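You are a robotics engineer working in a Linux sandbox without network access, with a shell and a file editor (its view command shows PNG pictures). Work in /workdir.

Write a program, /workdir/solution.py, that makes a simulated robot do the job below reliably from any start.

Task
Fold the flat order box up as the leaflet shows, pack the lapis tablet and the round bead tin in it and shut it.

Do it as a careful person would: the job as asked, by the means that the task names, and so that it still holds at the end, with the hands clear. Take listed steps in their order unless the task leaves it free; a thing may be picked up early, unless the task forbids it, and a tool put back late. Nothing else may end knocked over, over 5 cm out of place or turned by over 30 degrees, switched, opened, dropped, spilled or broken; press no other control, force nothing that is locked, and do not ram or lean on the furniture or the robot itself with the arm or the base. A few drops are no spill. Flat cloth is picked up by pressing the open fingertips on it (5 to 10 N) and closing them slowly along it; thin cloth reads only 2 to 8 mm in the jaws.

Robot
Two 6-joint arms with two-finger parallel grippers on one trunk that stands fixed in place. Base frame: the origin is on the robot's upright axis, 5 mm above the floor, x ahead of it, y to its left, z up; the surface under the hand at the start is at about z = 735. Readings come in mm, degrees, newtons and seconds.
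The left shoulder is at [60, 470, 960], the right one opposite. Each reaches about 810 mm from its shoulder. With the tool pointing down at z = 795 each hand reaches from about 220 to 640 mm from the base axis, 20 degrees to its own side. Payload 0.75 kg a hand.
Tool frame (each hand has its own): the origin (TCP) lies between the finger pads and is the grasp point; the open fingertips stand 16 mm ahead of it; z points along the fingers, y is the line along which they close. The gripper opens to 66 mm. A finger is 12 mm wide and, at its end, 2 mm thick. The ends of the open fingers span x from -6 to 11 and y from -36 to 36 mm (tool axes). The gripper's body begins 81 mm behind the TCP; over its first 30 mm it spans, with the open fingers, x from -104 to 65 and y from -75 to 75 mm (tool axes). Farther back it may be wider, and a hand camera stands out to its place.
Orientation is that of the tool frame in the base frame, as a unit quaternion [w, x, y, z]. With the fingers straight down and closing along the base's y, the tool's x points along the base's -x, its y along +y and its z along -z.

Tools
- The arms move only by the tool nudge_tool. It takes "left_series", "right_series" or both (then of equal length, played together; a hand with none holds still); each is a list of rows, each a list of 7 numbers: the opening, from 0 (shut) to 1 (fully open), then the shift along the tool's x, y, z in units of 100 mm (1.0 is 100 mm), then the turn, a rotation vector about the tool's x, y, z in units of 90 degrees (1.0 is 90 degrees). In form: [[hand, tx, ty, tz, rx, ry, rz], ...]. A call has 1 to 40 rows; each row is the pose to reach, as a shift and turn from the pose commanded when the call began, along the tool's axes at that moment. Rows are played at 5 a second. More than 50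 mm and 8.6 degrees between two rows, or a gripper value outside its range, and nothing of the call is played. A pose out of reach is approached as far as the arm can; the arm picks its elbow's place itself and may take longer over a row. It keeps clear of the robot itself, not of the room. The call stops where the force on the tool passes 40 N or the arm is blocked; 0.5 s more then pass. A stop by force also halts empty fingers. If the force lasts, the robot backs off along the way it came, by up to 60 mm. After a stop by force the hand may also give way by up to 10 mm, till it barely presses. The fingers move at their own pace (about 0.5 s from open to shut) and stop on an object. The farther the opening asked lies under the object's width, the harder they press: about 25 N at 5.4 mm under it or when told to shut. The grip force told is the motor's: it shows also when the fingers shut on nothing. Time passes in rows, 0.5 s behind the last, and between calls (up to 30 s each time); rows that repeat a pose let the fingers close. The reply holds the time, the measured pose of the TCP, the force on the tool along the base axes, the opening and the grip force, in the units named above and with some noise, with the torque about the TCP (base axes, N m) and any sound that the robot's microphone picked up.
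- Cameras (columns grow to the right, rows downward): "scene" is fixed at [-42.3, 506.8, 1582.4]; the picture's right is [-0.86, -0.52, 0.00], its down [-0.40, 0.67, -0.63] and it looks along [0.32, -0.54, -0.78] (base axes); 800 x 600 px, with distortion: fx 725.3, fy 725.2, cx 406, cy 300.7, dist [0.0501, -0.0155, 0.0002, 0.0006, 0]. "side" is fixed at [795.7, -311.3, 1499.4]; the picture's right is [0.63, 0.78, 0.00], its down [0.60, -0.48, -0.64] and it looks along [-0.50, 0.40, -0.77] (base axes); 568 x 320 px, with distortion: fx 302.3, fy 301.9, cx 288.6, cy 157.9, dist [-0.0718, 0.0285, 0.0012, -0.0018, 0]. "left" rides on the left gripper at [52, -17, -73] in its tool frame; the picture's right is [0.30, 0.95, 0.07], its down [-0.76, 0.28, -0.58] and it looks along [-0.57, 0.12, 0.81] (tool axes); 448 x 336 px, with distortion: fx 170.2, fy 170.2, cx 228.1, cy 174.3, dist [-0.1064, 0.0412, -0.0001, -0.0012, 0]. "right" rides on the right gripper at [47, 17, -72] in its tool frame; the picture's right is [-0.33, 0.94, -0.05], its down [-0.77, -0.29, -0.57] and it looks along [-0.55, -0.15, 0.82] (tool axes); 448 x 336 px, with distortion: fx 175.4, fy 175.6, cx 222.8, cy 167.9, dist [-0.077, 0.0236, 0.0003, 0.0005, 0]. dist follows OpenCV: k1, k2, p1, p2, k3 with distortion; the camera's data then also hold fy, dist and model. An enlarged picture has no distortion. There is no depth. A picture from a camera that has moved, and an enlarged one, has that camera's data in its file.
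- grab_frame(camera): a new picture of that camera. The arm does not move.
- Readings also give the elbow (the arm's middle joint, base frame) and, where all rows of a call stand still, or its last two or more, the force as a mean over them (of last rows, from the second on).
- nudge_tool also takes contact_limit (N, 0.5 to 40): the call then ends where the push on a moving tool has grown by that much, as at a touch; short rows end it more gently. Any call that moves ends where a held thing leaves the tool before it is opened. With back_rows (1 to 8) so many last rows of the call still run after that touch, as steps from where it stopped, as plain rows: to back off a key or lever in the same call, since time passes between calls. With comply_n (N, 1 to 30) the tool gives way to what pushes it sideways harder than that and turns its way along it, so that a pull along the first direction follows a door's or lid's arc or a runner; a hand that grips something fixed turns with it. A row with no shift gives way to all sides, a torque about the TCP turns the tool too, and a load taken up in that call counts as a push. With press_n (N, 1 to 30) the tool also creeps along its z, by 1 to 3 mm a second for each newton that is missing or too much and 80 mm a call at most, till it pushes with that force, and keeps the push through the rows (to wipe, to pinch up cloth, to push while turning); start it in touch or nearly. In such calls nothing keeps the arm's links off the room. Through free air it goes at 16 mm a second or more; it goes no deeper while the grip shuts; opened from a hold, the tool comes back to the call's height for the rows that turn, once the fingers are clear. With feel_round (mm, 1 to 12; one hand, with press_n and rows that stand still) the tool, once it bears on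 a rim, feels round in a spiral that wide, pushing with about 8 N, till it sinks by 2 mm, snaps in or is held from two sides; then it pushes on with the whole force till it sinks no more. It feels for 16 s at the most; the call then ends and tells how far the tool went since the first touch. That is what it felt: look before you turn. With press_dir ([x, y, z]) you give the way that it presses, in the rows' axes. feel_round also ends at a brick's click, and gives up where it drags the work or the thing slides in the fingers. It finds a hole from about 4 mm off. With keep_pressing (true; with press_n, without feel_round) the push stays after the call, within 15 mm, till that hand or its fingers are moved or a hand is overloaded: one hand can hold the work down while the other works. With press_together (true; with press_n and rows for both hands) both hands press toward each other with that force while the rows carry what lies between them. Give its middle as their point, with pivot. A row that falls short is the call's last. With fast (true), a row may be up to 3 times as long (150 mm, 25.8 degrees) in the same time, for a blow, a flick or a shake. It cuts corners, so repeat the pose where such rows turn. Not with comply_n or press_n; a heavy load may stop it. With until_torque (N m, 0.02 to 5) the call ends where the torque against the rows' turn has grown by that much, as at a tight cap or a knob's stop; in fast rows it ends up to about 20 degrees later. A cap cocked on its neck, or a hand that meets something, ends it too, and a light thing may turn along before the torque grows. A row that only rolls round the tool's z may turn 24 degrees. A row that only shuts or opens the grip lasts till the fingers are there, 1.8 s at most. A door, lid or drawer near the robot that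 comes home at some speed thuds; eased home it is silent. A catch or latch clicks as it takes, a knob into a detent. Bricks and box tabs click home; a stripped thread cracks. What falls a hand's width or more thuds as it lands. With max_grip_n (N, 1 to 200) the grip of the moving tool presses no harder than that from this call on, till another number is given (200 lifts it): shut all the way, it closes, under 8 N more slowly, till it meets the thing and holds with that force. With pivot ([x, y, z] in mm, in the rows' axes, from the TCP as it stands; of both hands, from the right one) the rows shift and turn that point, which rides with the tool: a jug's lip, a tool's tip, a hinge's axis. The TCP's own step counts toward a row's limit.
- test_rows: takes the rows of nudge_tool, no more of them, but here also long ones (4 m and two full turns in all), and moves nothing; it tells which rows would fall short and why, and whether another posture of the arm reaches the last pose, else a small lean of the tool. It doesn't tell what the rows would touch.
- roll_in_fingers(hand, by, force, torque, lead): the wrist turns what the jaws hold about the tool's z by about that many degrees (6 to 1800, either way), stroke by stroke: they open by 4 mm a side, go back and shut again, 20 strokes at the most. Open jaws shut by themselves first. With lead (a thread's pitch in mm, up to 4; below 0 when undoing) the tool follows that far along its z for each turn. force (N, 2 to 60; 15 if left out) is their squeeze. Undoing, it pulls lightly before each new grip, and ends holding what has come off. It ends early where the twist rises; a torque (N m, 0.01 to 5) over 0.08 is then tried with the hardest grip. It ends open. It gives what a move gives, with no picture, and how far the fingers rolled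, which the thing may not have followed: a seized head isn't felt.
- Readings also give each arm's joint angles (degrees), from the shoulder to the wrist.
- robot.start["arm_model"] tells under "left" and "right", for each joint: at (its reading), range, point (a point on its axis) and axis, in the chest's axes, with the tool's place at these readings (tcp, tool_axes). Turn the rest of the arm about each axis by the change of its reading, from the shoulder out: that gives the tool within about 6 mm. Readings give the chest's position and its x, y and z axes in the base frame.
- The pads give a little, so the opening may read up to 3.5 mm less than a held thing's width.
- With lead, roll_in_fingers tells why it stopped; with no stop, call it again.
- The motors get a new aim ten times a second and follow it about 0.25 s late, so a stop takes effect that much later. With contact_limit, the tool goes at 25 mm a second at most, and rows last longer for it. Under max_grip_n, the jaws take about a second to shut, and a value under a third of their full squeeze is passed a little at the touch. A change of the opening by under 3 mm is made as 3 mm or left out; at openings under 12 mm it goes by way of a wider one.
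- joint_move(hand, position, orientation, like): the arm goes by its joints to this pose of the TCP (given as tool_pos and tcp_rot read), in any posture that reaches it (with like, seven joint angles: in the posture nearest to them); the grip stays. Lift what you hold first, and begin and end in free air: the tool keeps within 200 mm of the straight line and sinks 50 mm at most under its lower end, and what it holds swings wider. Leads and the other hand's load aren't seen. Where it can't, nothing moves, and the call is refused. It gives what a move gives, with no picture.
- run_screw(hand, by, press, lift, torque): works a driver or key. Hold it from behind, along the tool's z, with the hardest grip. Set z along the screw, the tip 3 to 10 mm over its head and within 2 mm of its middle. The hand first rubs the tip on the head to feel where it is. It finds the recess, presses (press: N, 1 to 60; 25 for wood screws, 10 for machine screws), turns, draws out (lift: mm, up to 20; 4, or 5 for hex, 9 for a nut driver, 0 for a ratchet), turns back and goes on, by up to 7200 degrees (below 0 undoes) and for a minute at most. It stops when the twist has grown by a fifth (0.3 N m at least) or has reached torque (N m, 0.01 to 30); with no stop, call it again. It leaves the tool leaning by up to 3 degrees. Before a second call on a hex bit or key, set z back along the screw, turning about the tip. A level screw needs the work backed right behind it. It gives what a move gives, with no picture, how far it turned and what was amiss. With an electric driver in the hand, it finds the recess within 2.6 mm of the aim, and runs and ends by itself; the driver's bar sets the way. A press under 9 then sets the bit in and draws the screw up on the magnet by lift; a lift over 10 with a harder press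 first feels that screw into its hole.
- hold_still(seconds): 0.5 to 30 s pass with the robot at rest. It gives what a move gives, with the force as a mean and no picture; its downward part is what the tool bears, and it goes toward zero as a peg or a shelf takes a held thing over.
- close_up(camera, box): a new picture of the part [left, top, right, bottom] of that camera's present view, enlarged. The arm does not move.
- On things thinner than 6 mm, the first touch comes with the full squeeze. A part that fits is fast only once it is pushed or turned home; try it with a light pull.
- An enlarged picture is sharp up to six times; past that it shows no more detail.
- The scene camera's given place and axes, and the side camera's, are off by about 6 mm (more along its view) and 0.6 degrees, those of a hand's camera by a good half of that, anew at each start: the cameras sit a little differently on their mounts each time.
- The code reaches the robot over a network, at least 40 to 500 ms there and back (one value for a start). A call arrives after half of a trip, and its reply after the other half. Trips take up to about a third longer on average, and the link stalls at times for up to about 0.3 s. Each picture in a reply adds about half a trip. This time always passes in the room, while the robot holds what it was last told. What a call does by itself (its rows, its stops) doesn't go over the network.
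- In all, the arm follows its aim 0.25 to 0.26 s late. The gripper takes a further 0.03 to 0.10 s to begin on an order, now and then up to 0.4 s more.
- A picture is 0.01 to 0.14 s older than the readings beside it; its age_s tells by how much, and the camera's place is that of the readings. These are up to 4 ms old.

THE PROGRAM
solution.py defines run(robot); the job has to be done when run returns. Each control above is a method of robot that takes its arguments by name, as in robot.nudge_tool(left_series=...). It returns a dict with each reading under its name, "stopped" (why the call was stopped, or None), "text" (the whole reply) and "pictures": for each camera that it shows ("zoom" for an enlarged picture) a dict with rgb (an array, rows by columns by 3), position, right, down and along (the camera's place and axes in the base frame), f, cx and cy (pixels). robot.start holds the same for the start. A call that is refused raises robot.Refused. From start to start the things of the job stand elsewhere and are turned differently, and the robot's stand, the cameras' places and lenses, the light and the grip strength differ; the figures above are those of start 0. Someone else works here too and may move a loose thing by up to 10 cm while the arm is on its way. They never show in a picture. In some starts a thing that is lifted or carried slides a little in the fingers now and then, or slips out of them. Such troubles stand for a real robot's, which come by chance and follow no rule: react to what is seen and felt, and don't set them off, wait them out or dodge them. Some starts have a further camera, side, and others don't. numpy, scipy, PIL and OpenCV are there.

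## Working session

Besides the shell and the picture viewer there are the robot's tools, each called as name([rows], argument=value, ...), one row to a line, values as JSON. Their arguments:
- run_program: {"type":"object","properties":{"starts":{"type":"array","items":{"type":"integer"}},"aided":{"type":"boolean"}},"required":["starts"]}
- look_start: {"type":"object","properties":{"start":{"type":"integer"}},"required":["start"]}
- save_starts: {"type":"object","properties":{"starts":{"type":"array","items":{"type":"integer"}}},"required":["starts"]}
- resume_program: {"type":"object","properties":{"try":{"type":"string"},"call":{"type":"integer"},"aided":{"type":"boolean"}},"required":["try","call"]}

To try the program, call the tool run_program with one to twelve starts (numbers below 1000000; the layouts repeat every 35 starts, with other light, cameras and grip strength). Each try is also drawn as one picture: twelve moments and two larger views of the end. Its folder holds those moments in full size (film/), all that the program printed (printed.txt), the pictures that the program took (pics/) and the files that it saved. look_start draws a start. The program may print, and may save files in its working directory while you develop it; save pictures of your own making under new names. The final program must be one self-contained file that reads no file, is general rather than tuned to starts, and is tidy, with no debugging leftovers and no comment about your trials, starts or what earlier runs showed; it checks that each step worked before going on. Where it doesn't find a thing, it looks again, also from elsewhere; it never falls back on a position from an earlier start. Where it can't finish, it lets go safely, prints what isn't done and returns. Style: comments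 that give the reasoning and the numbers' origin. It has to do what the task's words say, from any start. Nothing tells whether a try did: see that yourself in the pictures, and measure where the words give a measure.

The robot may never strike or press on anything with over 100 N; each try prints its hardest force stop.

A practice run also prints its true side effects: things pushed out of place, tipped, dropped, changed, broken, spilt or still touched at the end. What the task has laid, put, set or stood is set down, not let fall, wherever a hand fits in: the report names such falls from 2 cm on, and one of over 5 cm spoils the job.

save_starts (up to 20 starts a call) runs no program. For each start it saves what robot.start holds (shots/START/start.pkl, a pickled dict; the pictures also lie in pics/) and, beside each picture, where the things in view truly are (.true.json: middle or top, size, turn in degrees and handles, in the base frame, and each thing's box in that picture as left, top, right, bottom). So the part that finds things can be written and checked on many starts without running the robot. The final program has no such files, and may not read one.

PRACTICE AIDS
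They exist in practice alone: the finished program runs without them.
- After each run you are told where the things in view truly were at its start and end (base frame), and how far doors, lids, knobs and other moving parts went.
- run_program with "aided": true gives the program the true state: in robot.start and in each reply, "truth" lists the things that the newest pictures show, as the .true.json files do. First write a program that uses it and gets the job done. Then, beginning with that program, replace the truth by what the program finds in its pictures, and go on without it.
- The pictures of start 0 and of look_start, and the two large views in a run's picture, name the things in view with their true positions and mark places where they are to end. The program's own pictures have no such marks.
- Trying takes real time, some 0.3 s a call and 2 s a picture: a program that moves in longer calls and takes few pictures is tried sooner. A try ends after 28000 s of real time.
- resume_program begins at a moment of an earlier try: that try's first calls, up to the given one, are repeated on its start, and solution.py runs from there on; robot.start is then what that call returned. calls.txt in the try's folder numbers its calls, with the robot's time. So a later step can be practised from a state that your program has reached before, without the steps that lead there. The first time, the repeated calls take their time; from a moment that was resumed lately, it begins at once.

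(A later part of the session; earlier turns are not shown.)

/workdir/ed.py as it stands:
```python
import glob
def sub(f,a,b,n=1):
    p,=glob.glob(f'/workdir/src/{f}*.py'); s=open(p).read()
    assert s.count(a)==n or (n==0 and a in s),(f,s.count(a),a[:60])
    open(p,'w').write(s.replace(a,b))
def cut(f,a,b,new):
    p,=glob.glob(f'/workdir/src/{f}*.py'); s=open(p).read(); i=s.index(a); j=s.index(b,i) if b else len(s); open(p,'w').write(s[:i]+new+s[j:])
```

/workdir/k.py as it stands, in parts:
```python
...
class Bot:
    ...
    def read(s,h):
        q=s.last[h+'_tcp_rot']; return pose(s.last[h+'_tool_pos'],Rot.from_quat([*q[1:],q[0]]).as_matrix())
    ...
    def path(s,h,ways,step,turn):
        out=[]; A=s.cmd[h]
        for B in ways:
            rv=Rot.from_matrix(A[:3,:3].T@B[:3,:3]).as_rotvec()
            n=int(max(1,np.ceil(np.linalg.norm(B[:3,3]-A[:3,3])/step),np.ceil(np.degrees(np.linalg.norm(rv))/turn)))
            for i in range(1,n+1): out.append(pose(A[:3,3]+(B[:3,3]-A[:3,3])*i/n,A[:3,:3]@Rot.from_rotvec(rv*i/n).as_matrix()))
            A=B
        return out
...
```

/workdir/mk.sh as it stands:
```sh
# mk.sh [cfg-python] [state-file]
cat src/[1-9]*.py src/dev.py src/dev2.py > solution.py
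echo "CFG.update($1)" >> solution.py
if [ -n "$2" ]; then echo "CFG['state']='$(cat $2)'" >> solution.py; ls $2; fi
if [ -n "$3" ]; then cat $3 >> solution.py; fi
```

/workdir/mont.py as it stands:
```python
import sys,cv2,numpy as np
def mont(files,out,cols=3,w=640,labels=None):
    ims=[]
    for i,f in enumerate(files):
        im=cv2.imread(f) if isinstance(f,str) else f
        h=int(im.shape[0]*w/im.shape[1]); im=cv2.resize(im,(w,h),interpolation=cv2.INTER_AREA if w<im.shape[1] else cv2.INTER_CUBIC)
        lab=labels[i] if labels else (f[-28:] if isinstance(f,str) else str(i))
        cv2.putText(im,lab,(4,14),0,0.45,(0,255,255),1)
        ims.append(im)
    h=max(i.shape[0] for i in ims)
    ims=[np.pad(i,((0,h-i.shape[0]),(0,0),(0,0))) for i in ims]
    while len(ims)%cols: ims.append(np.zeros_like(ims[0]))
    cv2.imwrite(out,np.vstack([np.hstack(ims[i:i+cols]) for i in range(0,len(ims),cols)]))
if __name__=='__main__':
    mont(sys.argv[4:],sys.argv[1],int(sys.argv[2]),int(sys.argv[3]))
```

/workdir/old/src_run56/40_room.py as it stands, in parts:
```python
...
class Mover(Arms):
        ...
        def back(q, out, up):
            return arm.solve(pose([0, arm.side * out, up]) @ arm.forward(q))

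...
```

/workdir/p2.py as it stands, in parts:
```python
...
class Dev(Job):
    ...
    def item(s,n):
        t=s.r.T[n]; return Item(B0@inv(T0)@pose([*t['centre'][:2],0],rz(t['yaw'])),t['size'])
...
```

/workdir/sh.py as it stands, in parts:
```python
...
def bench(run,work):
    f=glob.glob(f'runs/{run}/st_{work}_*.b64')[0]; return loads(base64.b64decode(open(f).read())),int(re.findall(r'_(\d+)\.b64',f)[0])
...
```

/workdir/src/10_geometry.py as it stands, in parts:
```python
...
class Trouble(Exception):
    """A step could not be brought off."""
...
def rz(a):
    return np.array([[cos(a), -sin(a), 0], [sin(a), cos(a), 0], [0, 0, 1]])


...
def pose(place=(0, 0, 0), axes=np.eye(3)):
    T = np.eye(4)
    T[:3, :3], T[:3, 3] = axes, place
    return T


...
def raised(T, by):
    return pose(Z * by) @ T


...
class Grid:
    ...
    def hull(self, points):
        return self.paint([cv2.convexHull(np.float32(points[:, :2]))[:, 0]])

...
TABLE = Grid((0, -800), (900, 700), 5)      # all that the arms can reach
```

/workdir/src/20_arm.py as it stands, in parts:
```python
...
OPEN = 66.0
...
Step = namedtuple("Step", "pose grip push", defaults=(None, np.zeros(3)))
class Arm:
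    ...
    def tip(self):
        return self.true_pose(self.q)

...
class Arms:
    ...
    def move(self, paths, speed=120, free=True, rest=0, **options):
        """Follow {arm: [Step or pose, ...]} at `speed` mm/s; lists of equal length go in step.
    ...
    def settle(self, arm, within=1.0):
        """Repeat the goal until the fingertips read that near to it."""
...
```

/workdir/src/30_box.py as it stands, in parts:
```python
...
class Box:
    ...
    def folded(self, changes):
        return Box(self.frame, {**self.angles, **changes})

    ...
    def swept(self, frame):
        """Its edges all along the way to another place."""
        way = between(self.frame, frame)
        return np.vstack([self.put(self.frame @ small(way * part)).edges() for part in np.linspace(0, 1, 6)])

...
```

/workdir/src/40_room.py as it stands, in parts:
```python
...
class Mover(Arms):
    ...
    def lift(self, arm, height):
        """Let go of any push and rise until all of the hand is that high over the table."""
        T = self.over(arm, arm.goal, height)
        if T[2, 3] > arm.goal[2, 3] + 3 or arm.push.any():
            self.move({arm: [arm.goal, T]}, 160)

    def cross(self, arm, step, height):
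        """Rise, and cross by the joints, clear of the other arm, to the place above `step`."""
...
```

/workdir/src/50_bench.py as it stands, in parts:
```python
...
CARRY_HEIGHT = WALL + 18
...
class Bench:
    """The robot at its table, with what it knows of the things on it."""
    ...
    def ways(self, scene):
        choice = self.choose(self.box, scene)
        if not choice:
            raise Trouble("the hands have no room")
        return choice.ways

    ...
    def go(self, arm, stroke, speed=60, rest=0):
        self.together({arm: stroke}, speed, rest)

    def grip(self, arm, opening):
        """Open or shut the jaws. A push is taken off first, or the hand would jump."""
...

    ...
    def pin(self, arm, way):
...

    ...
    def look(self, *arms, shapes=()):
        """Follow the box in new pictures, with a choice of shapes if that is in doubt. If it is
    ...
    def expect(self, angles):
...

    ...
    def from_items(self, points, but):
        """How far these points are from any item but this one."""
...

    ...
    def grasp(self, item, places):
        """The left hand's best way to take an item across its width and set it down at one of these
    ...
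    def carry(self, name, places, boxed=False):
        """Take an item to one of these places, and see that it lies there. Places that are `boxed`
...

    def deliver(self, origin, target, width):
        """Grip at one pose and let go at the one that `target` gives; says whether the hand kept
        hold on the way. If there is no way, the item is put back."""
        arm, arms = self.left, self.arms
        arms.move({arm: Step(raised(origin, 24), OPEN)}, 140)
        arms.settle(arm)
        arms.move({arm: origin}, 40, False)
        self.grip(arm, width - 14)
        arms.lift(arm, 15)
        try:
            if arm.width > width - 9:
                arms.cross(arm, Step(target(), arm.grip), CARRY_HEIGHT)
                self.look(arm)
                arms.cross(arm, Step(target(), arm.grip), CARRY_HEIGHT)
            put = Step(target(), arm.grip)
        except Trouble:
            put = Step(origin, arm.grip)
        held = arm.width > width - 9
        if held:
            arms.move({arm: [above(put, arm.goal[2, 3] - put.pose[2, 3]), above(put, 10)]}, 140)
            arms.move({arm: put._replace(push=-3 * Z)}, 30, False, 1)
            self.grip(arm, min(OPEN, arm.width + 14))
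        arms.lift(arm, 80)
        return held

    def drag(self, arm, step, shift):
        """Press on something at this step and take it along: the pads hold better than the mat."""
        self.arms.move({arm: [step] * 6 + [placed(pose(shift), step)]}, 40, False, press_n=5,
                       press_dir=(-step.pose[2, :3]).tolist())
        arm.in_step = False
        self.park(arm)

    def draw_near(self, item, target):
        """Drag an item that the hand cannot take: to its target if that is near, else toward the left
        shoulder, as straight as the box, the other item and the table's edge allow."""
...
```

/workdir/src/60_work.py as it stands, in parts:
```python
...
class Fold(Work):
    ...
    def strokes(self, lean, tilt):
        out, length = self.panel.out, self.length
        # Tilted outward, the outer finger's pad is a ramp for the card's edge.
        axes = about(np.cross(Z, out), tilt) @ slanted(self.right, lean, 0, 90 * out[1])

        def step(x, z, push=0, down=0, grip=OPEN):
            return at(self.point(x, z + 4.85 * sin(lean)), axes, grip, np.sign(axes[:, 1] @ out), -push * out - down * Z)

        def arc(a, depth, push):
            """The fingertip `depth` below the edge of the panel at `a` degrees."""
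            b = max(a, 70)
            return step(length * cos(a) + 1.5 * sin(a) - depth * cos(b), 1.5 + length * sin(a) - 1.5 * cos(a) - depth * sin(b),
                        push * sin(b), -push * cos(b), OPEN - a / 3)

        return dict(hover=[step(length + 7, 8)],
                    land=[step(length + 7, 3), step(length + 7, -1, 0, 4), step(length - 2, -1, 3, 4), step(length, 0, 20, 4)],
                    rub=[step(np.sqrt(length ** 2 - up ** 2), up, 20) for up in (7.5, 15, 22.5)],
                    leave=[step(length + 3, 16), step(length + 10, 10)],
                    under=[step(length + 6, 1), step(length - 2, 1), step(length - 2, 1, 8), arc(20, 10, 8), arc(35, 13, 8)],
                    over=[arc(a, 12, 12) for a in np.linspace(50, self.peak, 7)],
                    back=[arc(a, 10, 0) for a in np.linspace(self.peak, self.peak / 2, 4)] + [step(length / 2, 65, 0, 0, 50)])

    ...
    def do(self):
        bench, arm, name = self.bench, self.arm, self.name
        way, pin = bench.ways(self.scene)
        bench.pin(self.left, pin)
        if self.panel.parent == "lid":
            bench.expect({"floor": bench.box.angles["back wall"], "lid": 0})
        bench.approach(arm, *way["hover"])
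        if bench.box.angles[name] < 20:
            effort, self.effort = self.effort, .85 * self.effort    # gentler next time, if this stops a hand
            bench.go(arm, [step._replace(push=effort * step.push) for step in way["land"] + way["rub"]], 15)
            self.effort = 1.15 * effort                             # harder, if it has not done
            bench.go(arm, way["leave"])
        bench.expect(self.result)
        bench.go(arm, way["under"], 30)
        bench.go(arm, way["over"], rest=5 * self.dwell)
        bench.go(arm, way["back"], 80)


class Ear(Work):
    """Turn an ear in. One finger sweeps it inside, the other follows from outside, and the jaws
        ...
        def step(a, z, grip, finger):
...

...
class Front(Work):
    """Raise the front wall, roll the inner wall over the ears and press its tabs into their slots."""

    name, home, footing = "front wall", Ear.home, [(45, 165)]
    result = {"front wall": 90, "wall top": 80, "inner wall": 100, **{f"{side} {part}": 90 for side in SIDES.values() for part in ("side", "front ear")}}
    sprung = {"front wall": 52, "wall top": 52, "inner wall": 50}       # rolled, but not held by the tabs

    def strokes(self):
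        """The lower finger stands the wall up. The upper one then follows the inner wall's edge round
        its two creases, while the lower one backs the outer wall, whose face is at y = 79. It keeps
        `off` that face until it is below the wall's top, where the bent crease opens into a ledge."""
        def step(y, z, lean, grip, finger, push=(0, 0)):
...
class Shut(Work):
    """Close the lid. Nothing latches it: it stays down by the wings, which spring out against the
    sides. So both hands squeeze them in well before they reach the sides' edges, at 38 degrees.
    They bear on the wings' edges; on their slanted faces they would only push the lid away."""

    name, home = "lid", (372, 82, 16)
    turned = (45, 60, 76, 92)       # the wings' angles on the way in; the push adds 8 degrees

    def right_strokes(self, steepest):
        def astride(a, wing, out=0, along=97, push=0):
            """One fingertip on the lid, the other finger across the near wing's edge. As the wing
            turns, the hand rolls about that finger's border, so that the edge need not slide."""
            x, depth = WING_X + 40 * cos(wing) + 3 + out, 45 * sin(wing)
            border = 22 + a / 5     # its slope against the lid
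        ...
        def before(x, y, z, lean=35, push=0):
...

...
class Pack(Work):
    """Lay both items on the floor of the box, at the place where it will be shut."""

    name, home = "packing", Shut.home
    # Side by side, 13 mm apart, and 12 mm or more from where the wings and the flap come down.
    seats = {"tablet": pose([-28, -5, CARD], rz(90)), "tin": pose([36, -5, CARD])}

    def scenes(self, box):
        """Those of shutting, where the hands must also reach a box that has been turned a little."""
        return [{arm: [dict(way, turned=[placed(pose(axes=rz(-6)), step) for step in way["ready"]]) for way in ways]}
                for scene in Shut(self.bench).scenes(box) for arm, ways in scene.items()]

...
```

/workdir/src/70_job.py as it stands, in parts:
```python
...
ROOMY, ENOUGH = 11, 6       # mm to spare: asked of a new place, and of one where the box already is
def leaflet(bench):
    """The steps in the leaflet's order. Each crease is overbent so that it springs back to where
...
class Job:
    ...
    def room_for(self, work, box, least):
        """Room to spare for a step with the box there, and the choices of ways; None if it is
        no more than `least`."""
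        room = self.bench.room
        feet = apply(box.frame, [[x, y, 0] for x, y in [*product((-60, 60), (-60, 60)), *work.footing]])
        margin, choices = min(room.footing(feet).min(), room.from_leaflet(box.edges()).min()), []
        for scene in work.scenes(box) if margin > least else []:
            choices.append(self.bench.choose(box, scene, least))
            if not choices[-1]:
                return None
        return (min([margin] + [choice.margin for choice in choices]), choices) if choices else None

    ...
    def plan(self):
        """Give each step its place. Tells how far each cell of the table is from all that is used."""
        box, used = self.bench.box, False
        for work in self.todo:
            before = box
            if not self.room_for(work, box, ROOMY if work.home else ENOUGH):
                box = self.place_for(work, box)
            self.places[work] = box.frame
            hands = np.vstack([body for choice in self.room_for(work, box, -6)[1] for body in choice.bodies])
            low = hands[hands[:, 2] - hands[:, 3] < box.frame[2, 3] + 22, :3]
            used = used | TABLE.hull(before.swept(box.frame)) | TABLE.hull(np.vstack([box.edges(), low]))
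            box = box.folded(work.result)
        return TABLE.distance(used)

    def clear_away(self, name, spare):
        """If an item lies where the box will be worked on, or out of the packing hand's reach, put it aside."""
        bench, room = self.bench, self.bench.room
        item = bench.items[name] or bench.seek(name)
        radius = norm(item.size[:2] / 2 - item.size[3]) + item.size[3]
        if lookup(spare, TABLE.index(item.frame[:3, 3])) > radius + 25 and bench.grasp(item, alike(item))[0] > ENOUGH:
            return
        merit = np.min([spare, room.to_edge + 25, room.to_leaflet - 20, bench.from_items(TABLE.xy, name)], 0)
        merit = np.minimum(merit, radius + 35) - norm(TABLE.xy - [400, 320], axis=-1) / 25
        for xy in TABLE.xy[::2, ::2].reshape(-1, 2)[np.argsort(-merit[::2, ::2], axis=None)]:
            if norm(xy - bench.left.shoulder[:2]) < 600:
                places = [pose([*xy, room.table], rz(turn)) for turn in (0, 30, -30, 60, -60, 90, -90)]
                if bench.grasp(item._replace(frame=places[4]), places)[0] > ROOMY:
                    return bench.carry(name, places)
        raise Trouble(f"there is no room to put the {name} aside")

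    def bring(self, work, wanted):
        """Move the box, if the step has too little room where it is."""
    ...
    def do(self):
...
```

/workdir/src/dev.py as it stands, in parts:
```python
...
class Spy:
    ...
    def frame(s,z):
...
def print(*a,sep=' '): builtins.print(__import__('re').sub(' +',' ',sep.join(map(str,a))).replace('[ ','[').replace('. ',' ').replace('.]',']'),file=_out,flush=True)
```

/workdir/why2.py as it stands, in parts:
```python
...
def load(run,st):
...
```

```bash
cd /workdir && for s in 21 22 25 28; do echo "== $s"; grep -v -E "heard: click|left the tool" runs/083_start$s/out.txt | cut -c1-170; done; d=runs/083_start28/pics; ls $d | grep png | awk -F_ '$1>55{printf "%s%s ",$1,substr($2,1,2)}'
```

```text
== 21
40 survey: cal[0 3 0]z1 tab[-1 0]0 tin[3 3] True0f0f22012212311213 cal[0 0 0]z-1 tab[-1 -2]-4 tin[1 2] 
128 -: tin[2 0] tin[0 1] rake tin[1 -1] tin[0 1] rake tin[1 -1] tin[0 0] rake tin[-1 1] tin[-2 3] tab[2 1]0 tab[-2 3]0 
174 Ls FAILED: to[405 -131]12 m-3/0 
far side: not in place yet
185 Ls FAILED: m-3/0 
212 Ls: Ls79 m80/79 
258 Rs: Rs83 to[417 10]1 m82/83 
295 Rb: Rb98 m100/98 
331 Lb: Lb94 m94/94 
360 Rf: Rf86 m86/86 
387 Lf: Lf86 m86/86 
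445 F: Rs89 Ls89 Rf90 Lf90 F89 T90 I89 
475 Bk: Bk9 Lid-3 m32/30,0/0 
521 Lw: Lid0 Lw54 to[407 111]-0 m58/54 e4
552 Rw: Rw47 m45/47 e4
580 Fl: Bk13 Fl85 m88/85 e3
683 packing: to[373 82]16 tab[-3 3]0 tab[0 1]-2 tab[-2 2]-2 tab[1 1]0 tin[-1 3] tin[0 4] tab[1 2]0 tin[0 3] 
742 Lid: Bk91 Lid92 Rw88 Lw88 Fl89 m88/87,88/87 e3
end 1153 s cpu 68
== 22
42 survey: cal[-1 1 0]z2 tab[-1 1]3 tin[0 -1] True0f0f1111122131311011 cal[-2 1 0]z3 tab[0 3]3 tin[-1 1] 
107 -: tin[0 0] tin[0 0] tin[-2 0] tin[-2 0] tab[-2 0]-1 tab[1 1]0 
169 look err [5.1 -0.4 -0.8]
172 Ls: Ls79 to[355 -81]22 True0f0f1121121132401001002411114 cal[0 1 0]z2 m86/79 e5
201 Rs: Rs81 m80/81 
233 Rb: Rb95 m96/95 
266 Lb: Lb94 m96/94 
317 Rf: Rf86 to[410 11]0 m86/86 
350 Lf: Lf88 m90/88 
414 F FAILED: Rs89 Ls89 Rf90 F90 T79 I100 !I50/100 
front wall: not in place yet
420 F FAILED: !I50/100 
468 F: T92 I87 !I50/100 !I50/100 
504 Bk: Bk9 Lid-3 m32/30,0/0 
553 Lw: Lid0 Lw50 to[407 112]-1 m56/50 
584 Rw: Bk12 Rw48 m48/48 e3
616 Fl: Fl85 m90/85 e4
695 packing: to[373 82]16 tab[-4 0]0 tab[-1 0]-2 tin[-1 1] tin[0 3] tab[-2 0]-2 tin[0 3] 
750 Lid: Bk90 Lid92 Rw88 Lw88 Fl88 m88/87,88/87 
end 1035 s cpu 68
== 25
40 survey: cal[-2 3 0]z-0 tab[-1 4]-2 tin[0 0] True0f0f000211113 cal[-1 1 0]z0 tab[-1 3]-2 tin[0 2] 
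113 -: tin[4 3] tin[-2 4] tab[1 3]-2 tab[-4 4]-1 tab[1 4]-1 tab[0 3]0 
174 Ls: Ls80 to[401 -127]3 False0f0f000211113 m80/80 
225 Rs: Rs82 to[414 11]1 m81/82 e3
255 Rb: Rb99 m100/99 
290 Lb: Lb94 m98/94 
321 Rf: Rf88 m82/88 
350 Lf: Lf88 m80/88 
414 F: Rs90 Ls90 F89 T94 I85 e3
451 Bk: Bk10 Lid-3 m32/31,0/0 
501 Lw: Lid0 Lw54 to[403 113]-0 m57/54 e3
510 look err [1.4 6 0.3]
531 Rw FAILED: m-2/0 e6
near wing: not in place yet
543 Rw FAILED: Bk13 m0/0 
547 look err [1.7 6.1 0.2]
573 Rw FAILED: m-3/0 e6
near wing: not in place yet
585 Rw FAILED: m0/0 e3
600 look err [0.8 5 0.2]
616 Rw: Rw46 m46/46 e5
652 Fl: Fl87 m90/87 e4
734 packing: to[366 80]16 tab[-1 3]0 tab[3 2]-1 tin[-2 3] tin[3 5] tab[2 3]3 tin[3 5] e5
742 look err [3.4 6.1 0.1]
789 Lid: Bk91 Lid92 Rw88 Lw88 m88/87,88/87 e7
end 1301 s cpu 70
== 28
41 survey: cal[8 -5 -1]z2 tab[-1 -1]0 tin[0 0] True0f0f10010001111 cal[8 -5 -1]z2 tab[-1 -2]4 tin[1 2] 
 # 111 heard: thud, thud
130 TROUBLE the tablet is not to be found: tin[0 3] tin[-1 5] tab[0 1]0 tab[1 1]0 rake tab[1 1]0 tab[1 1]0 rake tab[2 2]0 no tablet no tablet no tablet no tablet 
end 226 s cpu 35
056zo 057zo 058zo 072le 073zo 074zo 081zo 082zo 083zo 088zo 089zo 090zo 096zo 097zo 098zo 103zo 104zo 105zo 111zo 112zo 113zo 116zo 117zo 118zo 128zo 129zo 136zo 137zo 138zo 141sc 142ri 143le 144si 146sc 147ri 148le 149si 151sc 152ri 153le 154si 
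```

```bash
cd /workdir && d=runs/083_start28/pics; python3 mont.py tmp/m.png 4 330 $d/{089,097,104,112,116,117,128,129}_zoom.png $d/141_scene.png $d/143_left.png $d/144_side.png; python3 - <<'P'
import pickle,numpy as np
L=pickle.load(open('/workdir/runs/083_start28/log.pkl','rb'))
for e in L:
    if 70<e['n']<116:
        t=[x for x in e.get('truth') or [] if 'tablet' in x['name']]
        if 'left_tool_pos' in e and e['n']>96: print(e['n'],np.round(e['left_tool_pos']),e['left_grip_width'],e['left_gripper_force'],np.round(e['left_wrist_force']),round(e['time_s'],1))
        elif t: print(e['n'],'tab',t[0]['centre'],t[0]['yaw'])
P
```

```text
71 tab [467.0, -78.0, 755.0] -8.0
72 tab [467.0, -78.0, 755.0] -8.0
73 tab [467.0, -78.0, 755.0] -8.0
74 tab [459.0, -35.0, 755.0] -12.0
75 tab [459.0, -35.0, 755.0] -12.0
76 tab [459.0, -35.0, 755.0] -12.0
77 tab [459.0, -35.0, 755.0] -12.0
78 tab [459.0, -35.0, 755.0] -12.0
79 tab [459.0, -35.0, 755.0] -12.0
80 tab [459.0, -35.0, 755.0] -12.0
81 tab [459.0, -35.0, 755.0] -12.0
82 tab [459.0, -35.0, 755.0] -12.0
83 tab [459.0, -35.0, 755.0] -12.0
84 tab [459.0, -35.0, 755.0] -12.0
85 tab [459.0, -35.0, 755.0] -12.0
86 tab [459.0, -35.0, 755.0] -12.0
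87 tab [409.0, 22.0, 755.0] -13.0
88 tab [408.0, 22.0, 755.0] -12.0
89 tab [408.0, 22.0, 755.0] -12.0
90 tab [408.0, 22.0, 755.0] -12.0
91 tab [408.0, 22.0, 755.0] -12.0
92 tab [408.0, 22.0, 755.0] -12.0
93 tab [408.0, 22.0, 755.0] -12.0
94 tab [408.0, 22.0, 755.0] -12.0
95 tab [408.0, 22.0, 755.0] -12.0
96 tab [408.0, 22.0, 755.0] -12.0
97 tab [408.0, 22.0, 755.0] -12.0
98 [408.  25. 794.] 65.9 0.0 [ 2. -2.  2.] 179.5
99 [407.  25. 791.] 65.9 0.1 [-1.  2.  2.] 180.6
100 [407.  25. 769.] 65.9 0.0 [ 0. -2.  2.] 182.1
101 [408.  25. 769.] 50.9 32.8 [ 1. -3.  6.] 184.0
102 [407.  27. 773.] 50.9 32.8 [ 3. -5. -5.] 185.3
103 [405.  28. 826.] 50.9 32.9 [-1.  0. -7.] 186.8
104 [478. 190. 827.] 50.9 32.7 [ 7. -5. -5.] 193.3
105 [487. 246. 830.] 50.9 33.1 [10. -6. -4.] 196.2
106 tab [480.0, 245.0, 815.0] 150.0
107 tab [480.0, 245.0, 815.0] 150.0
108 [487. 246. 831.] 50.9 33.3 [-6.  4. -0.] 198.6
109 [490. 244. 788.] 50.9 33.0 [-2.  2. 17.] 200.1
110 [493. 242. 787.] 50.9 33.0 [-6.  3. 23.] 201.6
111 [489. 245. 768.] 64.6 0.0 [1. 0. 2.] 204.3
112 [489. 245. 848.] 64.6 0.1 [-1.  1. -3.] 206.2
113 tab [455.0, 386.0, 15.0] 158.0
114 tab [455.0, 386.0, 15.0] 158.0
115 tab [455.0, 386.0, 15.0] 158.0
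```

View /workdir/tmp/m.png

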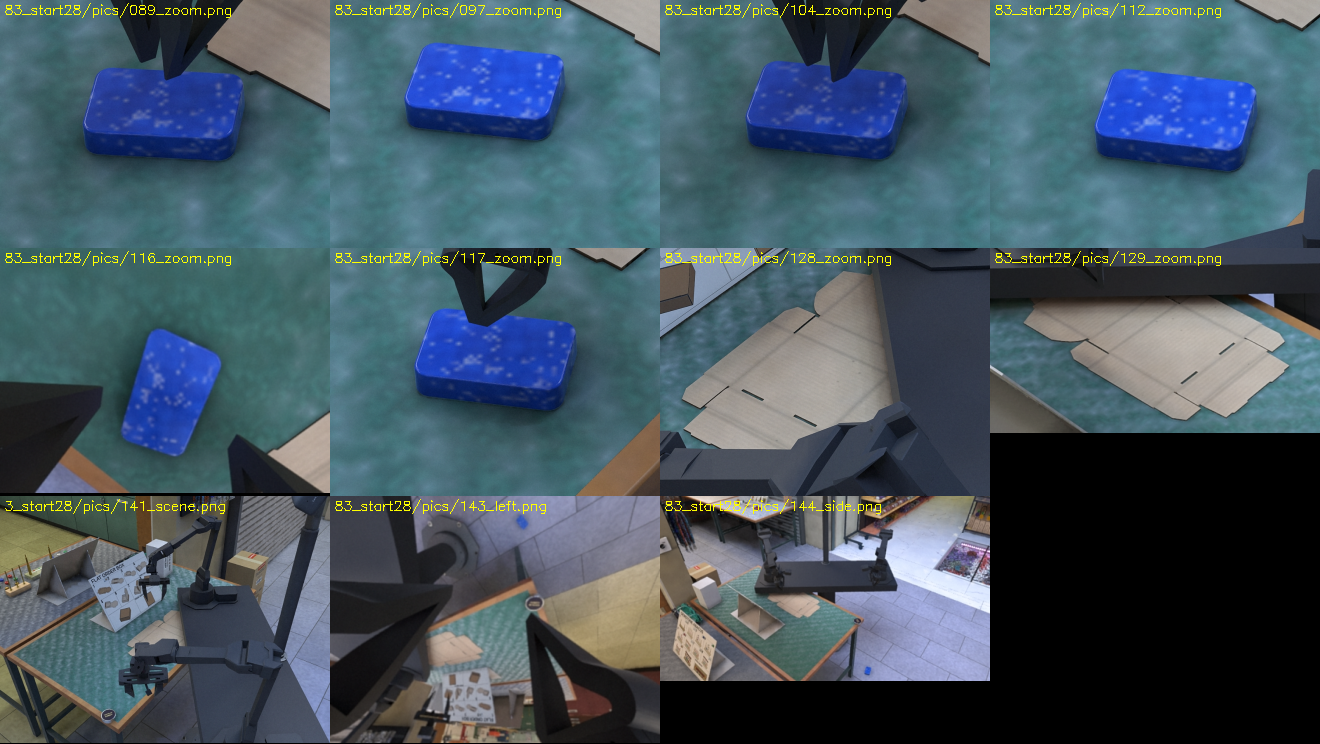

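```bash
cd /workdir && export OMP_NUM_THREADS=1 OPENBLAS_NUM_THREADS=1; python3 pl.py "[28,24,13,8,0,26,23,3,12,27]" | cut -c1-200 | head -1; python3 -c "
import cv2; im=cv2.imread('/workdir/tmp/m.jpg'); print(im.shape); a=cv2.resize(im[:150,:250],None,fx=3,fy=3,interpolation=0); import numpy as np; a=np.hstack([a,np.zeros((450,500,3),np.uint8)]); cv2.imwrite('/workdir/tmp/m.png',np.vstack([a,im]))"; grep -n "^TABLE" src/*.py
```

```text
28: R tab1 tin3 11s fs(284,-176,-40)m10 ns(415,10,0)m14 bw(465,92,0)m12 fw(450,72,0)m10 nw(465,92,-20)m11 packing(387,2,16)m8 rake10
(300, 1250, 3)
src/10_geometry.py:142:TABLE = Grid((0, -800), (900, 700), 5)      # all that the arms can reach
```

View /workdir/tmp/m.png

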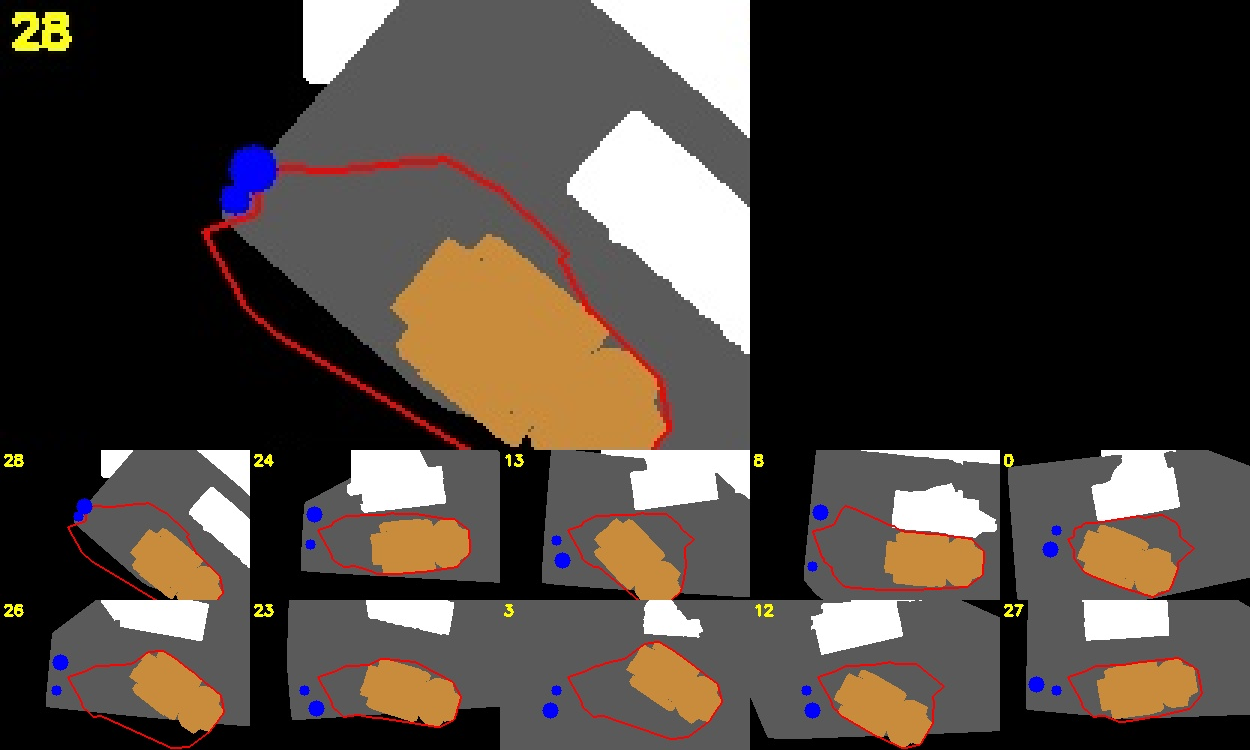

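```bash
cd /workdir && export OMP_NUM_THREADS=1 OPENBLAS_NUM_THREADS=1 && cat > e.py <<'P'
from ed import *
cut('70','''        merit = np.min([spare, room.to_edge''','''        raise Trouble(f"there is no room to put''','''        # It has to be safely on the table and clear of other things; the work's way comes second.
        around = np.min([room.to_edge + 35, room.to_leaflet - 20, bench.from_items(TABLE.xy, name)], 0)
        safe = (around > radius + 5) & (norm(TABLE.xy - bench.left.shoulder[:2], axis=-1) < 650)
        merit = np.minimum(np.minimum(spare, around), radius + 35) - norm(TABLE.xy - [400, 320], axis=-1) / 25
        for xy in TABLE.xy[safe][np.argsort(-merit[safe])][::3]:
            places = [pose([*xy, room.table], rz(turn)) for turn in (0, 30, -30, 60, -60, 90, -90)]
            if bench.grasp(item._replace(frame=places[2]), places)[0] > ROOMY:
                return bench.carry(name, places)
''')
sub('70','product((-60, 60), (-60, 60))','product((-42, 42), (-42, 42))')
sub('60','name, home, footing = "front wall", Ear.home, [(45, 165)]','name, home, footing = "front wall", Ear.home, [(45, 165), (-55, 62)]')
sub('60','name, home = "lid", (372, 82, 16)','name, home, footing = "lid", (372, 82, 16), [(0, 68)]')
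sub('60','name, home = "packing", Shut.home','name, home, footing = "packing", Shut.home, Shut.footing')
cut('50','''    def deliver(self''','''    def drag(self''','''    def deliver(self, origin, target, width):
        """Grip at one pose and let go at the one that `target` gives; says whether the hand kept
        hold on the way. If there is no way, or something lies in its place, the item is put back."""
        def holds():
            return arm.width > width - 9

        def lower(T):
            arms.move({arm: [raised(T, arm.goal[2, 3] - T[2, 3]), raised(T, 20)]}, 140)
            arms.move({arm: Step(T, push=-3 * Z)}, 35, False, 1)
            return arm.tip[2, 3] < T[2, 3] + 12     # the items are 16 mm high or more

        arm, arms = self.left, self.arms
        arms.move({arm: Step(raised(origin, 24), OPEN)}, 140)
        arms.settle(arm)
        arms.move({arm: origin}, 40, False)
        self.grip(arm, width - 14)
        arms.lift(arm, 15)
        try:
            if holds():
                arms.cross(arm, Step(target(), arm.grip), CARRY_HEIGHT)
                self.look(arm)
                arms.cross(arm, Step(target(), arm.grip), CARRY_HEIGHT)
            if holds() and not lower(target()):
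                raise Trouble("its place is taken")
        except Trouble:
            arms.lift(arm, CARRY_HEIGHT)
            lower(origin)
        held = holds()
        if held:
            self.grip(arm, min(OPEN, arm.width + 14))
        arms.lift(arm, 80)
        return held

''')
P
python3 e.py; python3 pl.py "[28,24,13,8,0,26,23,3,12,27]" 1 | cut -c1-260; python3 -c "
import cv2; im=cv2.imread('/workdir/tmp/m.jpg'); a=cv2.resize(im[:150,:250],None,fx=2,fy=2,interpolation=0); import numpy as np; cv2.imwrite('/workdir/tmp/m.png',np.hstack([a,im[:,:750]]))"
```

```text
28: R tab1 tin3 8s fs(284,-176,-40)m10 ns(415,10,0)m14 bw(435,92,0)m16 nw(435,92,-10)m11 packing(402,62,16)m12 lid(402,62,16)m12 rake10 !near wing:hands 6 [array([-37., -77., -88.]), arra !near wing:hands 4 [array([-37., -77., -88.]), arra !near wing:hands 5 [
24: tab3 tin2 6s fs(369,-147,4)m11 ns(415,10,0)m14 fw(400,10,0)m19 fw(390,112,0)m11 packing(372,82,16)m20
13: R tab1 tin3 6s ns(415,10,0)m13 fw(400,10,0)m16 fw(390,112,0)m11 packing(372,82,16)m18
8: R tab1 tin0 25s fs(290,4,-4)m12 ns(400,10,-30)m10 nbe(415,10,-30)m15 fbe(370,10,-20)m12 fw(355,50,-10)m14 fw(375,112,-20)m15 nw(375,152,0)m13 packing(342,102,6)m12
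0: R tab3 tin1 9s fs(316,20,-21)m10 ns(385,50,0)m11 fbe(385,10,0)m18 ffe(370,10,10)m14 fw(355,10,0)m20 fw(390,112,-10)m12 nw(390,112,0)m14 packing(357,102,16)m12
26: tab2 tin2 14s fs(349,-135,-36)m11 ns(415,10,0)m13 fw(415,10,0)m11 fw(405,112,0)m19 packing(372,82,16)m18
23: tab3 tin0 5s fs(401,-142,-17)m8 ns(415,10,0)m14 fw(405,112,0)m20 packing(372,82,16)m20
3: R tab4 tin4 13s fs(393,-121,-34)m10 ns(415,10,0)m15 fw(405,112,0)m20 packing(372,82,16)m20
12: R tab1 tin3 6s ns(415,10,0)m14 fw(405,112,0)m20 packing(372,82,16)m20
27: tab0 tin0 5s fs(388,-92,9)m13 ns(415,10,0)m13 fw(415,10,0)m10 fw(405,112,0)m18 packing(372,82,16)m17 rake8
```

View /workdir/tmp/m.png

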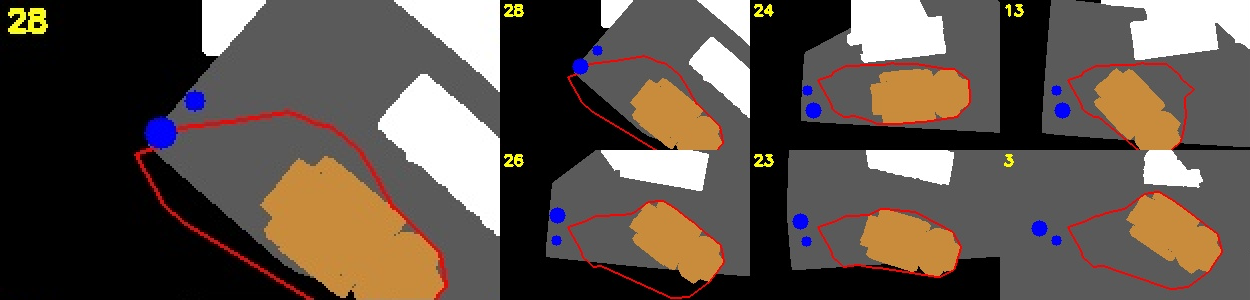

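```bash
cd /workdir && export OMP_NUM_THREADS=1 OPENBLAS_NUM_THREADS=1 && cat > e.py <<'P'
from ed import *
cut('70','''            hands = np.vstack([body for choice''','''            box = box.folded(work.result)''','''            used = used | TABLE.hull(before.swept(box.frame))
            for body in (body for choice in self.room_for(work, box, -6)[1] for body in choice.bodies):
                low = body[body[:, 2] - body[:, 3] < box.frame[2, 3] + 22, :3]
                used |= TABLE.hull(np.vstack([low, box.frame[:3, 3]]))
''')
P
python3 e.py; python3 pl.py "[28,24,13,8,0,26,23,3,12,27]" | cut -c1-160 | head -1; python3 -c "
import cv2; im=cv2.imread('/workdir/tmp/m.jpg'); a=cv2.resize(im[:150,:250],None,fx=2,fy=2,interpolation=0); import numpy as np; cv2.imwrite('/workdir/tmp/m.png',np.hstack([a,im[:,:750]]))"; ls runs/083_start25/*.b64 runs/083_start21/*far_side* runs/083_start22/*front_wall*
```

```text
28: R tab1 tin3 8s fs(284,-176,-40)m10 ns(415,10,0)m14 bw(435,92,0)m16 nw(435,92,-10)m11 packing(402,62,16)m12 lid(402,62,16)m12 rake10
runs/083_start21/st_far_side_129.b64
runs/083_start22/st_front_wall_355.b64
runs/083_start25/st_back_wall_417.b64
runs/083_start25/st_far_back_ear_262.b64
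runs/083_start25/st_far_front_ear_326.b64
runs/083_start25/st_far_side_114.b64
runs/083_start25/st_far_wing_456.b64
runs/083_start25/st_flap_622.b64
runs/083_start25/st_front_wall_355.b64
runs/083_start25/st_lid_738.b64
runs/083_start25/st_near_back_ear_231.b64
runs/083_start25/st_near_front_ear_295.b64
runs/083_start25/st_near_side_179.b64
runs/083_start25/st_near_wing_506.b64
runs/083_start25/st_packing_657.b64
```

View /workdir/tmp/m.png

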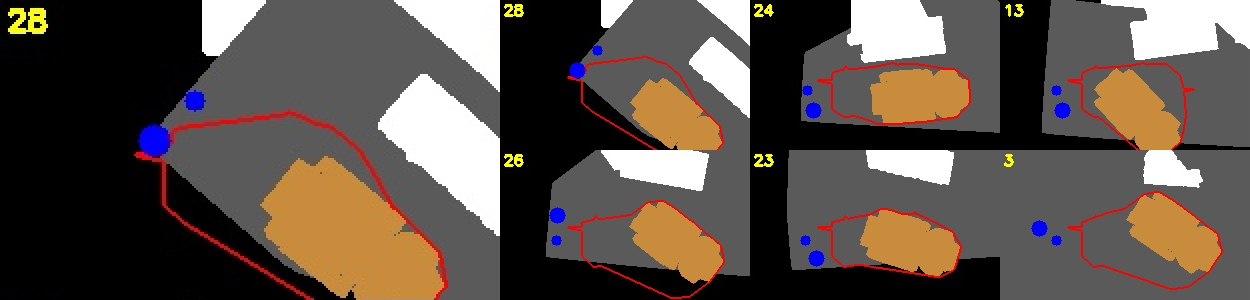

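```bash
cd /workdir && cat > x3.py <<'P'
def ex(d,j,b):
    w=j.todo[0]; j.bring(w,ENOUGH); way,pin=b.ways(w.scene); print('hand z',way['hover'][0].pose[:3,2]*100,'pin',pin['hover'][0].pose[:3,3],pin['hover'][0].pose[:3,2]*100); w.do()
CFG['extra']=ex
P
bash mk.sh "fix=0,film=['near wing'],split=1,focus=(-90,-205,10),size=200,finger=-1,dec=1,eps=.8,stop=575" runs/083_start25/st_near_wing_506.b64 x3.py; python3 - <<'P'
import sys; sys.path.insert(0,'/workdir')
import glob,pickle
exec(''.join(open(f).read() for f in sorted(glob.glob('/workdir/src/[1-9]*.py'))))
class R: start=pickle.load(open('/workdir/shots/0/start.pkl','rb'))
b=Bench(R); w=leaflet(b)[9]; s=w.scene[b.right][0]['hover'][0]; print([ (s.pose@pose([0,f*33,0]))[:3,3].round() for f in(1,-1)])
P
```

```text
runs/083_start25/st_near_wing_506.b64
[array([-124., -205.,   10.]), array([ -60., -205.,   27.])]
```

resume_program(try="083_start25", call=506, aided=true)

```text
start 25: the program ran to its end; ended at 916 s after 71 calls; force stops 0; side effects: order box lid is still touched; picture: runs/084_start25/film.png
truly, at the start (base frame, mm): flat order box middle [416.0, -186.0, 747.0], turned -176.0 degrees; lapis tablet middle [444.0, 88.0, 753.0], turned 42.0 degrees; flat order box inside top [416.0, -188.0, 748.0], turned -176.0 degrees; round bead tin middle [317.0, 10.0, 755.0], turned -66.0 degrees; flat order box back wall middle [423.0, -287.0, 747.0], turned to -0.0 degrees (shut 90.0, open 0.0); flat order box lid middle [430.0, -382.0, 747.0], turned to 0.0 degrees (shut 90.0, open 0.0); flat order box left back ear middle [528.0, -279.0, 747.0], turned to 0.0 degrees (shut 90.0, open 0.0); flat order box left lid wing middle [525.0, -378.0, 747.0], turned to 0.0 degrees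 (shut 90.0, open 0.0); flat order box right lid wing middle [335.0, -392.0, 747.0], turned to 0.0 degrees (shut 90.0, open 0.0); flat order box right back ear middle [318.0, -294.0, 747.0], turned to 0.0 degrees (shut 90.0, open 0.0); flat order box inner wall middle [405.0, -32.0, 747.0], turned to 0.0 degrees (shut 90.0, open 0.0); flat order box lid flap middle [437.0, -473.0, 747.0], turned to 0.0 degrees (shut 90.0, open 0.0); flat order box wall top middle [406.0, -59.0, 747.0], turned to -0.0 degrees (shut 90.0, open 0.0); flat order box left side middle [521.0, -179.0, 747.0], turned to -0.0 degrees (shut 90.0, open 0.0); flat order box right side middle [310.0, -194.0, 747.0], turned to -0.0 degrees (shut 90.0, open 0.0); flat order box right front ear middle [303.0, -92.0, 747.0], turned to -0.0 degrees (shut 90.0, open 0.0)
truly, at the end (base frame, mm): flat order box middle [403.0, 109.0, 763.0], turned -179.0 degrees; lapis tablet middle [552.0, 267.0, 753.0], turned 0.0 degrees; flat order box inside top [403.0, 107.0, 764.0], turned -179.0 degrees; flat order box lid middle [405.0, -85.0, 747.0], turned to 0.0 degrees (shut 90.0, open 0.0); flat order box right lid wing middle [310.0, -89.0, 748.0], turned to 5.5 degrees (shut 90.0, open 0.0); flat order box left lid wing middle [493.0, -87.0, 761.0], turned to 53.8 degrees (shut 90.0, open 0.0); flat order box back wall middle [404.0, 10.0, 747.0], turned to 11.9 degrees (shut 90.0, open 0.0); flat order box left back ear middle [459.0, 35.0, 771.0], turned to 93.9 degrees (shut 90.0, open 0.0); flat order box lid flap middle [407.0, -176.0, 747.0], turned to 1.3 degrees (shut 90.0, open 0.0); flat order box right back ear middle [349.0, 36.0, 772.0], turned to 98.8 degrees (shut 90.0, open 0.0); flat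 order box left side middle [485.0, 105.0, 786.0], turned to 89.6 degrees (shut 90.0, open 0.0); flat order box right side middle [321.0, 103.0, 786.0], turned to 89.7 degrees (shut 90.0, open 0.0); flat order box inner wall middle [402.0, 173.0, 800.0], turned to 85.4 degrees (shut 90.0, open 0.0); flat order box wall top middle [402.0, 171.0, 825.0], turned to 93.7 degrees (shut 90.0, open 0.0); flat order box front wall middle [402.0, 180.0, 802.0], turned to 89.4 degrees (shut 90.0, open 0.0); order box leaflet middle [730.0, -313.0, 878.0], turned -85.0 degrees
truly, parts that move: flat order box back wall turns from 90 (shut) to 0 (open) degrees: -0 at the start, -1.4 to 81.2 on the way, 11.9 at the end; flat order box lid turns from 90 (shut) to 0 (open) degrees: 0 at the start, -3.1 to 11.6 on the way, 0 at the end; flat order box left back ear turns from 90 (shut) to 0 (open) degrees: 0 at the start, -2.3 to 169.3 on the way, 93.9 at the end; flat order box left lid wing turns from 90 (shut) to 0 (open) degrees: 0 at the start, 0 to 107.3 on the way, 53.8 at the end; flat order box right lid wing turns from 90 (shut) to 0 (open) degrees: 0 at the start, 0 to 17.6 on the way, 5.5 at the end; flat order box right back ear turns from 90 (shut) to 0 (open) degrees: 0 at the start, -9 to 172 on the way, 98.8 at the end; flat order box inner wall turns from 90 (shut) to 0 (open) degrees: 0 at the start, 0 to 108 on the way, 85.4 at the end; flat order box lid flap turns from 90 (shut) to 0 (open) degrees: 0 at the start, 0 to 1.7 on the way, 1.3 at the end
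```

```bash
cd /workdir && d=$(ls -d runs/*_start25 | tail -1); echo $d; cut -c1-130 $d/out.txt
```

```text
runs/084_start25
hand z [25.5 17.4 -95.1] pin [30 -175 32] [15.2 -56.8 -80.9]
510 look err [1.6 6.5 0.3]
 518 Rs90 Ls90 Rf90 Lf90 Rb99 Lb94 F89 T94 I85 Bk12 Lw54 Fl1 [-2 -10 0] |l[34.8 -165.4 5.6] e[3 -1 2] w0 F[-5 7 3]
 521 [-2 -9 0] |l[35 -165.6 4.8] e[2 0 1] w0 F[10 -13 16]
 531 [-1 -4 0] |r[-59.9 -201.5 20.1] e[-1 0 -1] w66 F[-2 -3 2]
 534 [-1 -4 0] |r[-59.5 -200.4 17 ] e[-1 1 0] w66 F[-3 -1 10]
 537 [-1 -4 0] |r[-55.4 -200.3 16.4] e[-6 1 0] w66 F[-11 -6 11]
 540 [-3 -3 1] |r[-52 -202.9 16.9] e[3 -1 -1] w66 F[-10 3 -3]
 543 Rw11 [-3 -2 2] |r[-50.2 -204.5 24.1] e[5 -2 -1] w66 F[-13 -1 -6]
 546 Rw5 [-3 -2 2] |r[-37.4 -207.4 40 ] e[17 -4 7] w66 F[0 -1 -3]
 549 [-3 -2 2] |r[-28.8 -208.8 48.8] e[21 -5 8] w66 F[0 0 -4]
 552 [-3 -2 2] |r[-57.6 -198.4 33.3] e[2 3 -1] w66 F[0 2 2]
 555 [-3 -2 2] |r[-65.5 -199.4 27.4] e[1 2 -1] w66 F[1 1 3]
 558 [-3 -2 2] |r[-62.4 -200.8 18 ] e[0 0 -1] w66 F[-4 -4 2]
 561 [-4 -2 2] |r[-55.8 -201.9 17.9] e[-2 0 -1] w66 F[-3 -5 2]
 564 [-4 -2 2] |r[-51.4 -205.1 18.3] e[3 -3 0] w66 F[-2 -2 -2]
 567 Rw11 [-3 -2 2] |r[-56.6 -203.1 21.3] e[1 -2 1] w60 F[-4 0 -4]
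 570 Rw18 [-3 -2 2] |r[-59.6 -202.5 24.2] e[-3 -1 -2] w56 F[-9 -3 -5]
 573 Rw6 [-3 -2 2] |r[-46.1 -202.5 41.2] e[10 0 7] w49 F[0 -2 -2]
 576 [-3 -2 2] |r[-42.8 -201.8 44.2] e[11 1 8] w46 F[0 -1 -3]
end 916 s cpu 2
```

```bash
cd /workdir && cat > e.py <<'P'
from ed import *
cut('60','''        return dict(hover=[step(length + 7, 8)],''','''                    under=[step(length + 6, 1)''','''        def rub(push, *heights):
            return [step(length + 7, 3), step(length + 7, -1, 0, 4), step(length - 2, -1, 3, 4), step(length, 0, push, 4),
                    *(step(np.sqrt(length ** 2 - up ** 2), up, push) for up in heights)]

        return dict(hover=[step(length + 7, 8)], rub=rub(20, 7.5, 15, 22.5), catch=rub(8, 8, 16, 24),
                    leave=[step(length + 3, 16), step(length + 10, 10)],
''')
sub('60','''for step in way["land"] + way["rub"]], 15)''','''for step in way["rub"]], 15)''')
sub('60','''            bench.go(arm, way["leave"])
        bench.expect(self.result)''','''            for stroke, speed in (("leave", 60), ("catch", 20), ("leave", 60)):
                bench.go(arm, way[stroke], speed)
        bench.expect(self.result)''')
P
python3 e.py; bash mk.sh "fix=0,film=['near wing'],split=1,begin=520,focus=(-90,-205,10),size=200,finger=1,dec=1,eps=.8,stop=590" runs/083_start25/st_near_wing_506.b64 x3.py
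```

```text
runs/083_start25/st_near_wing_506.b64
```

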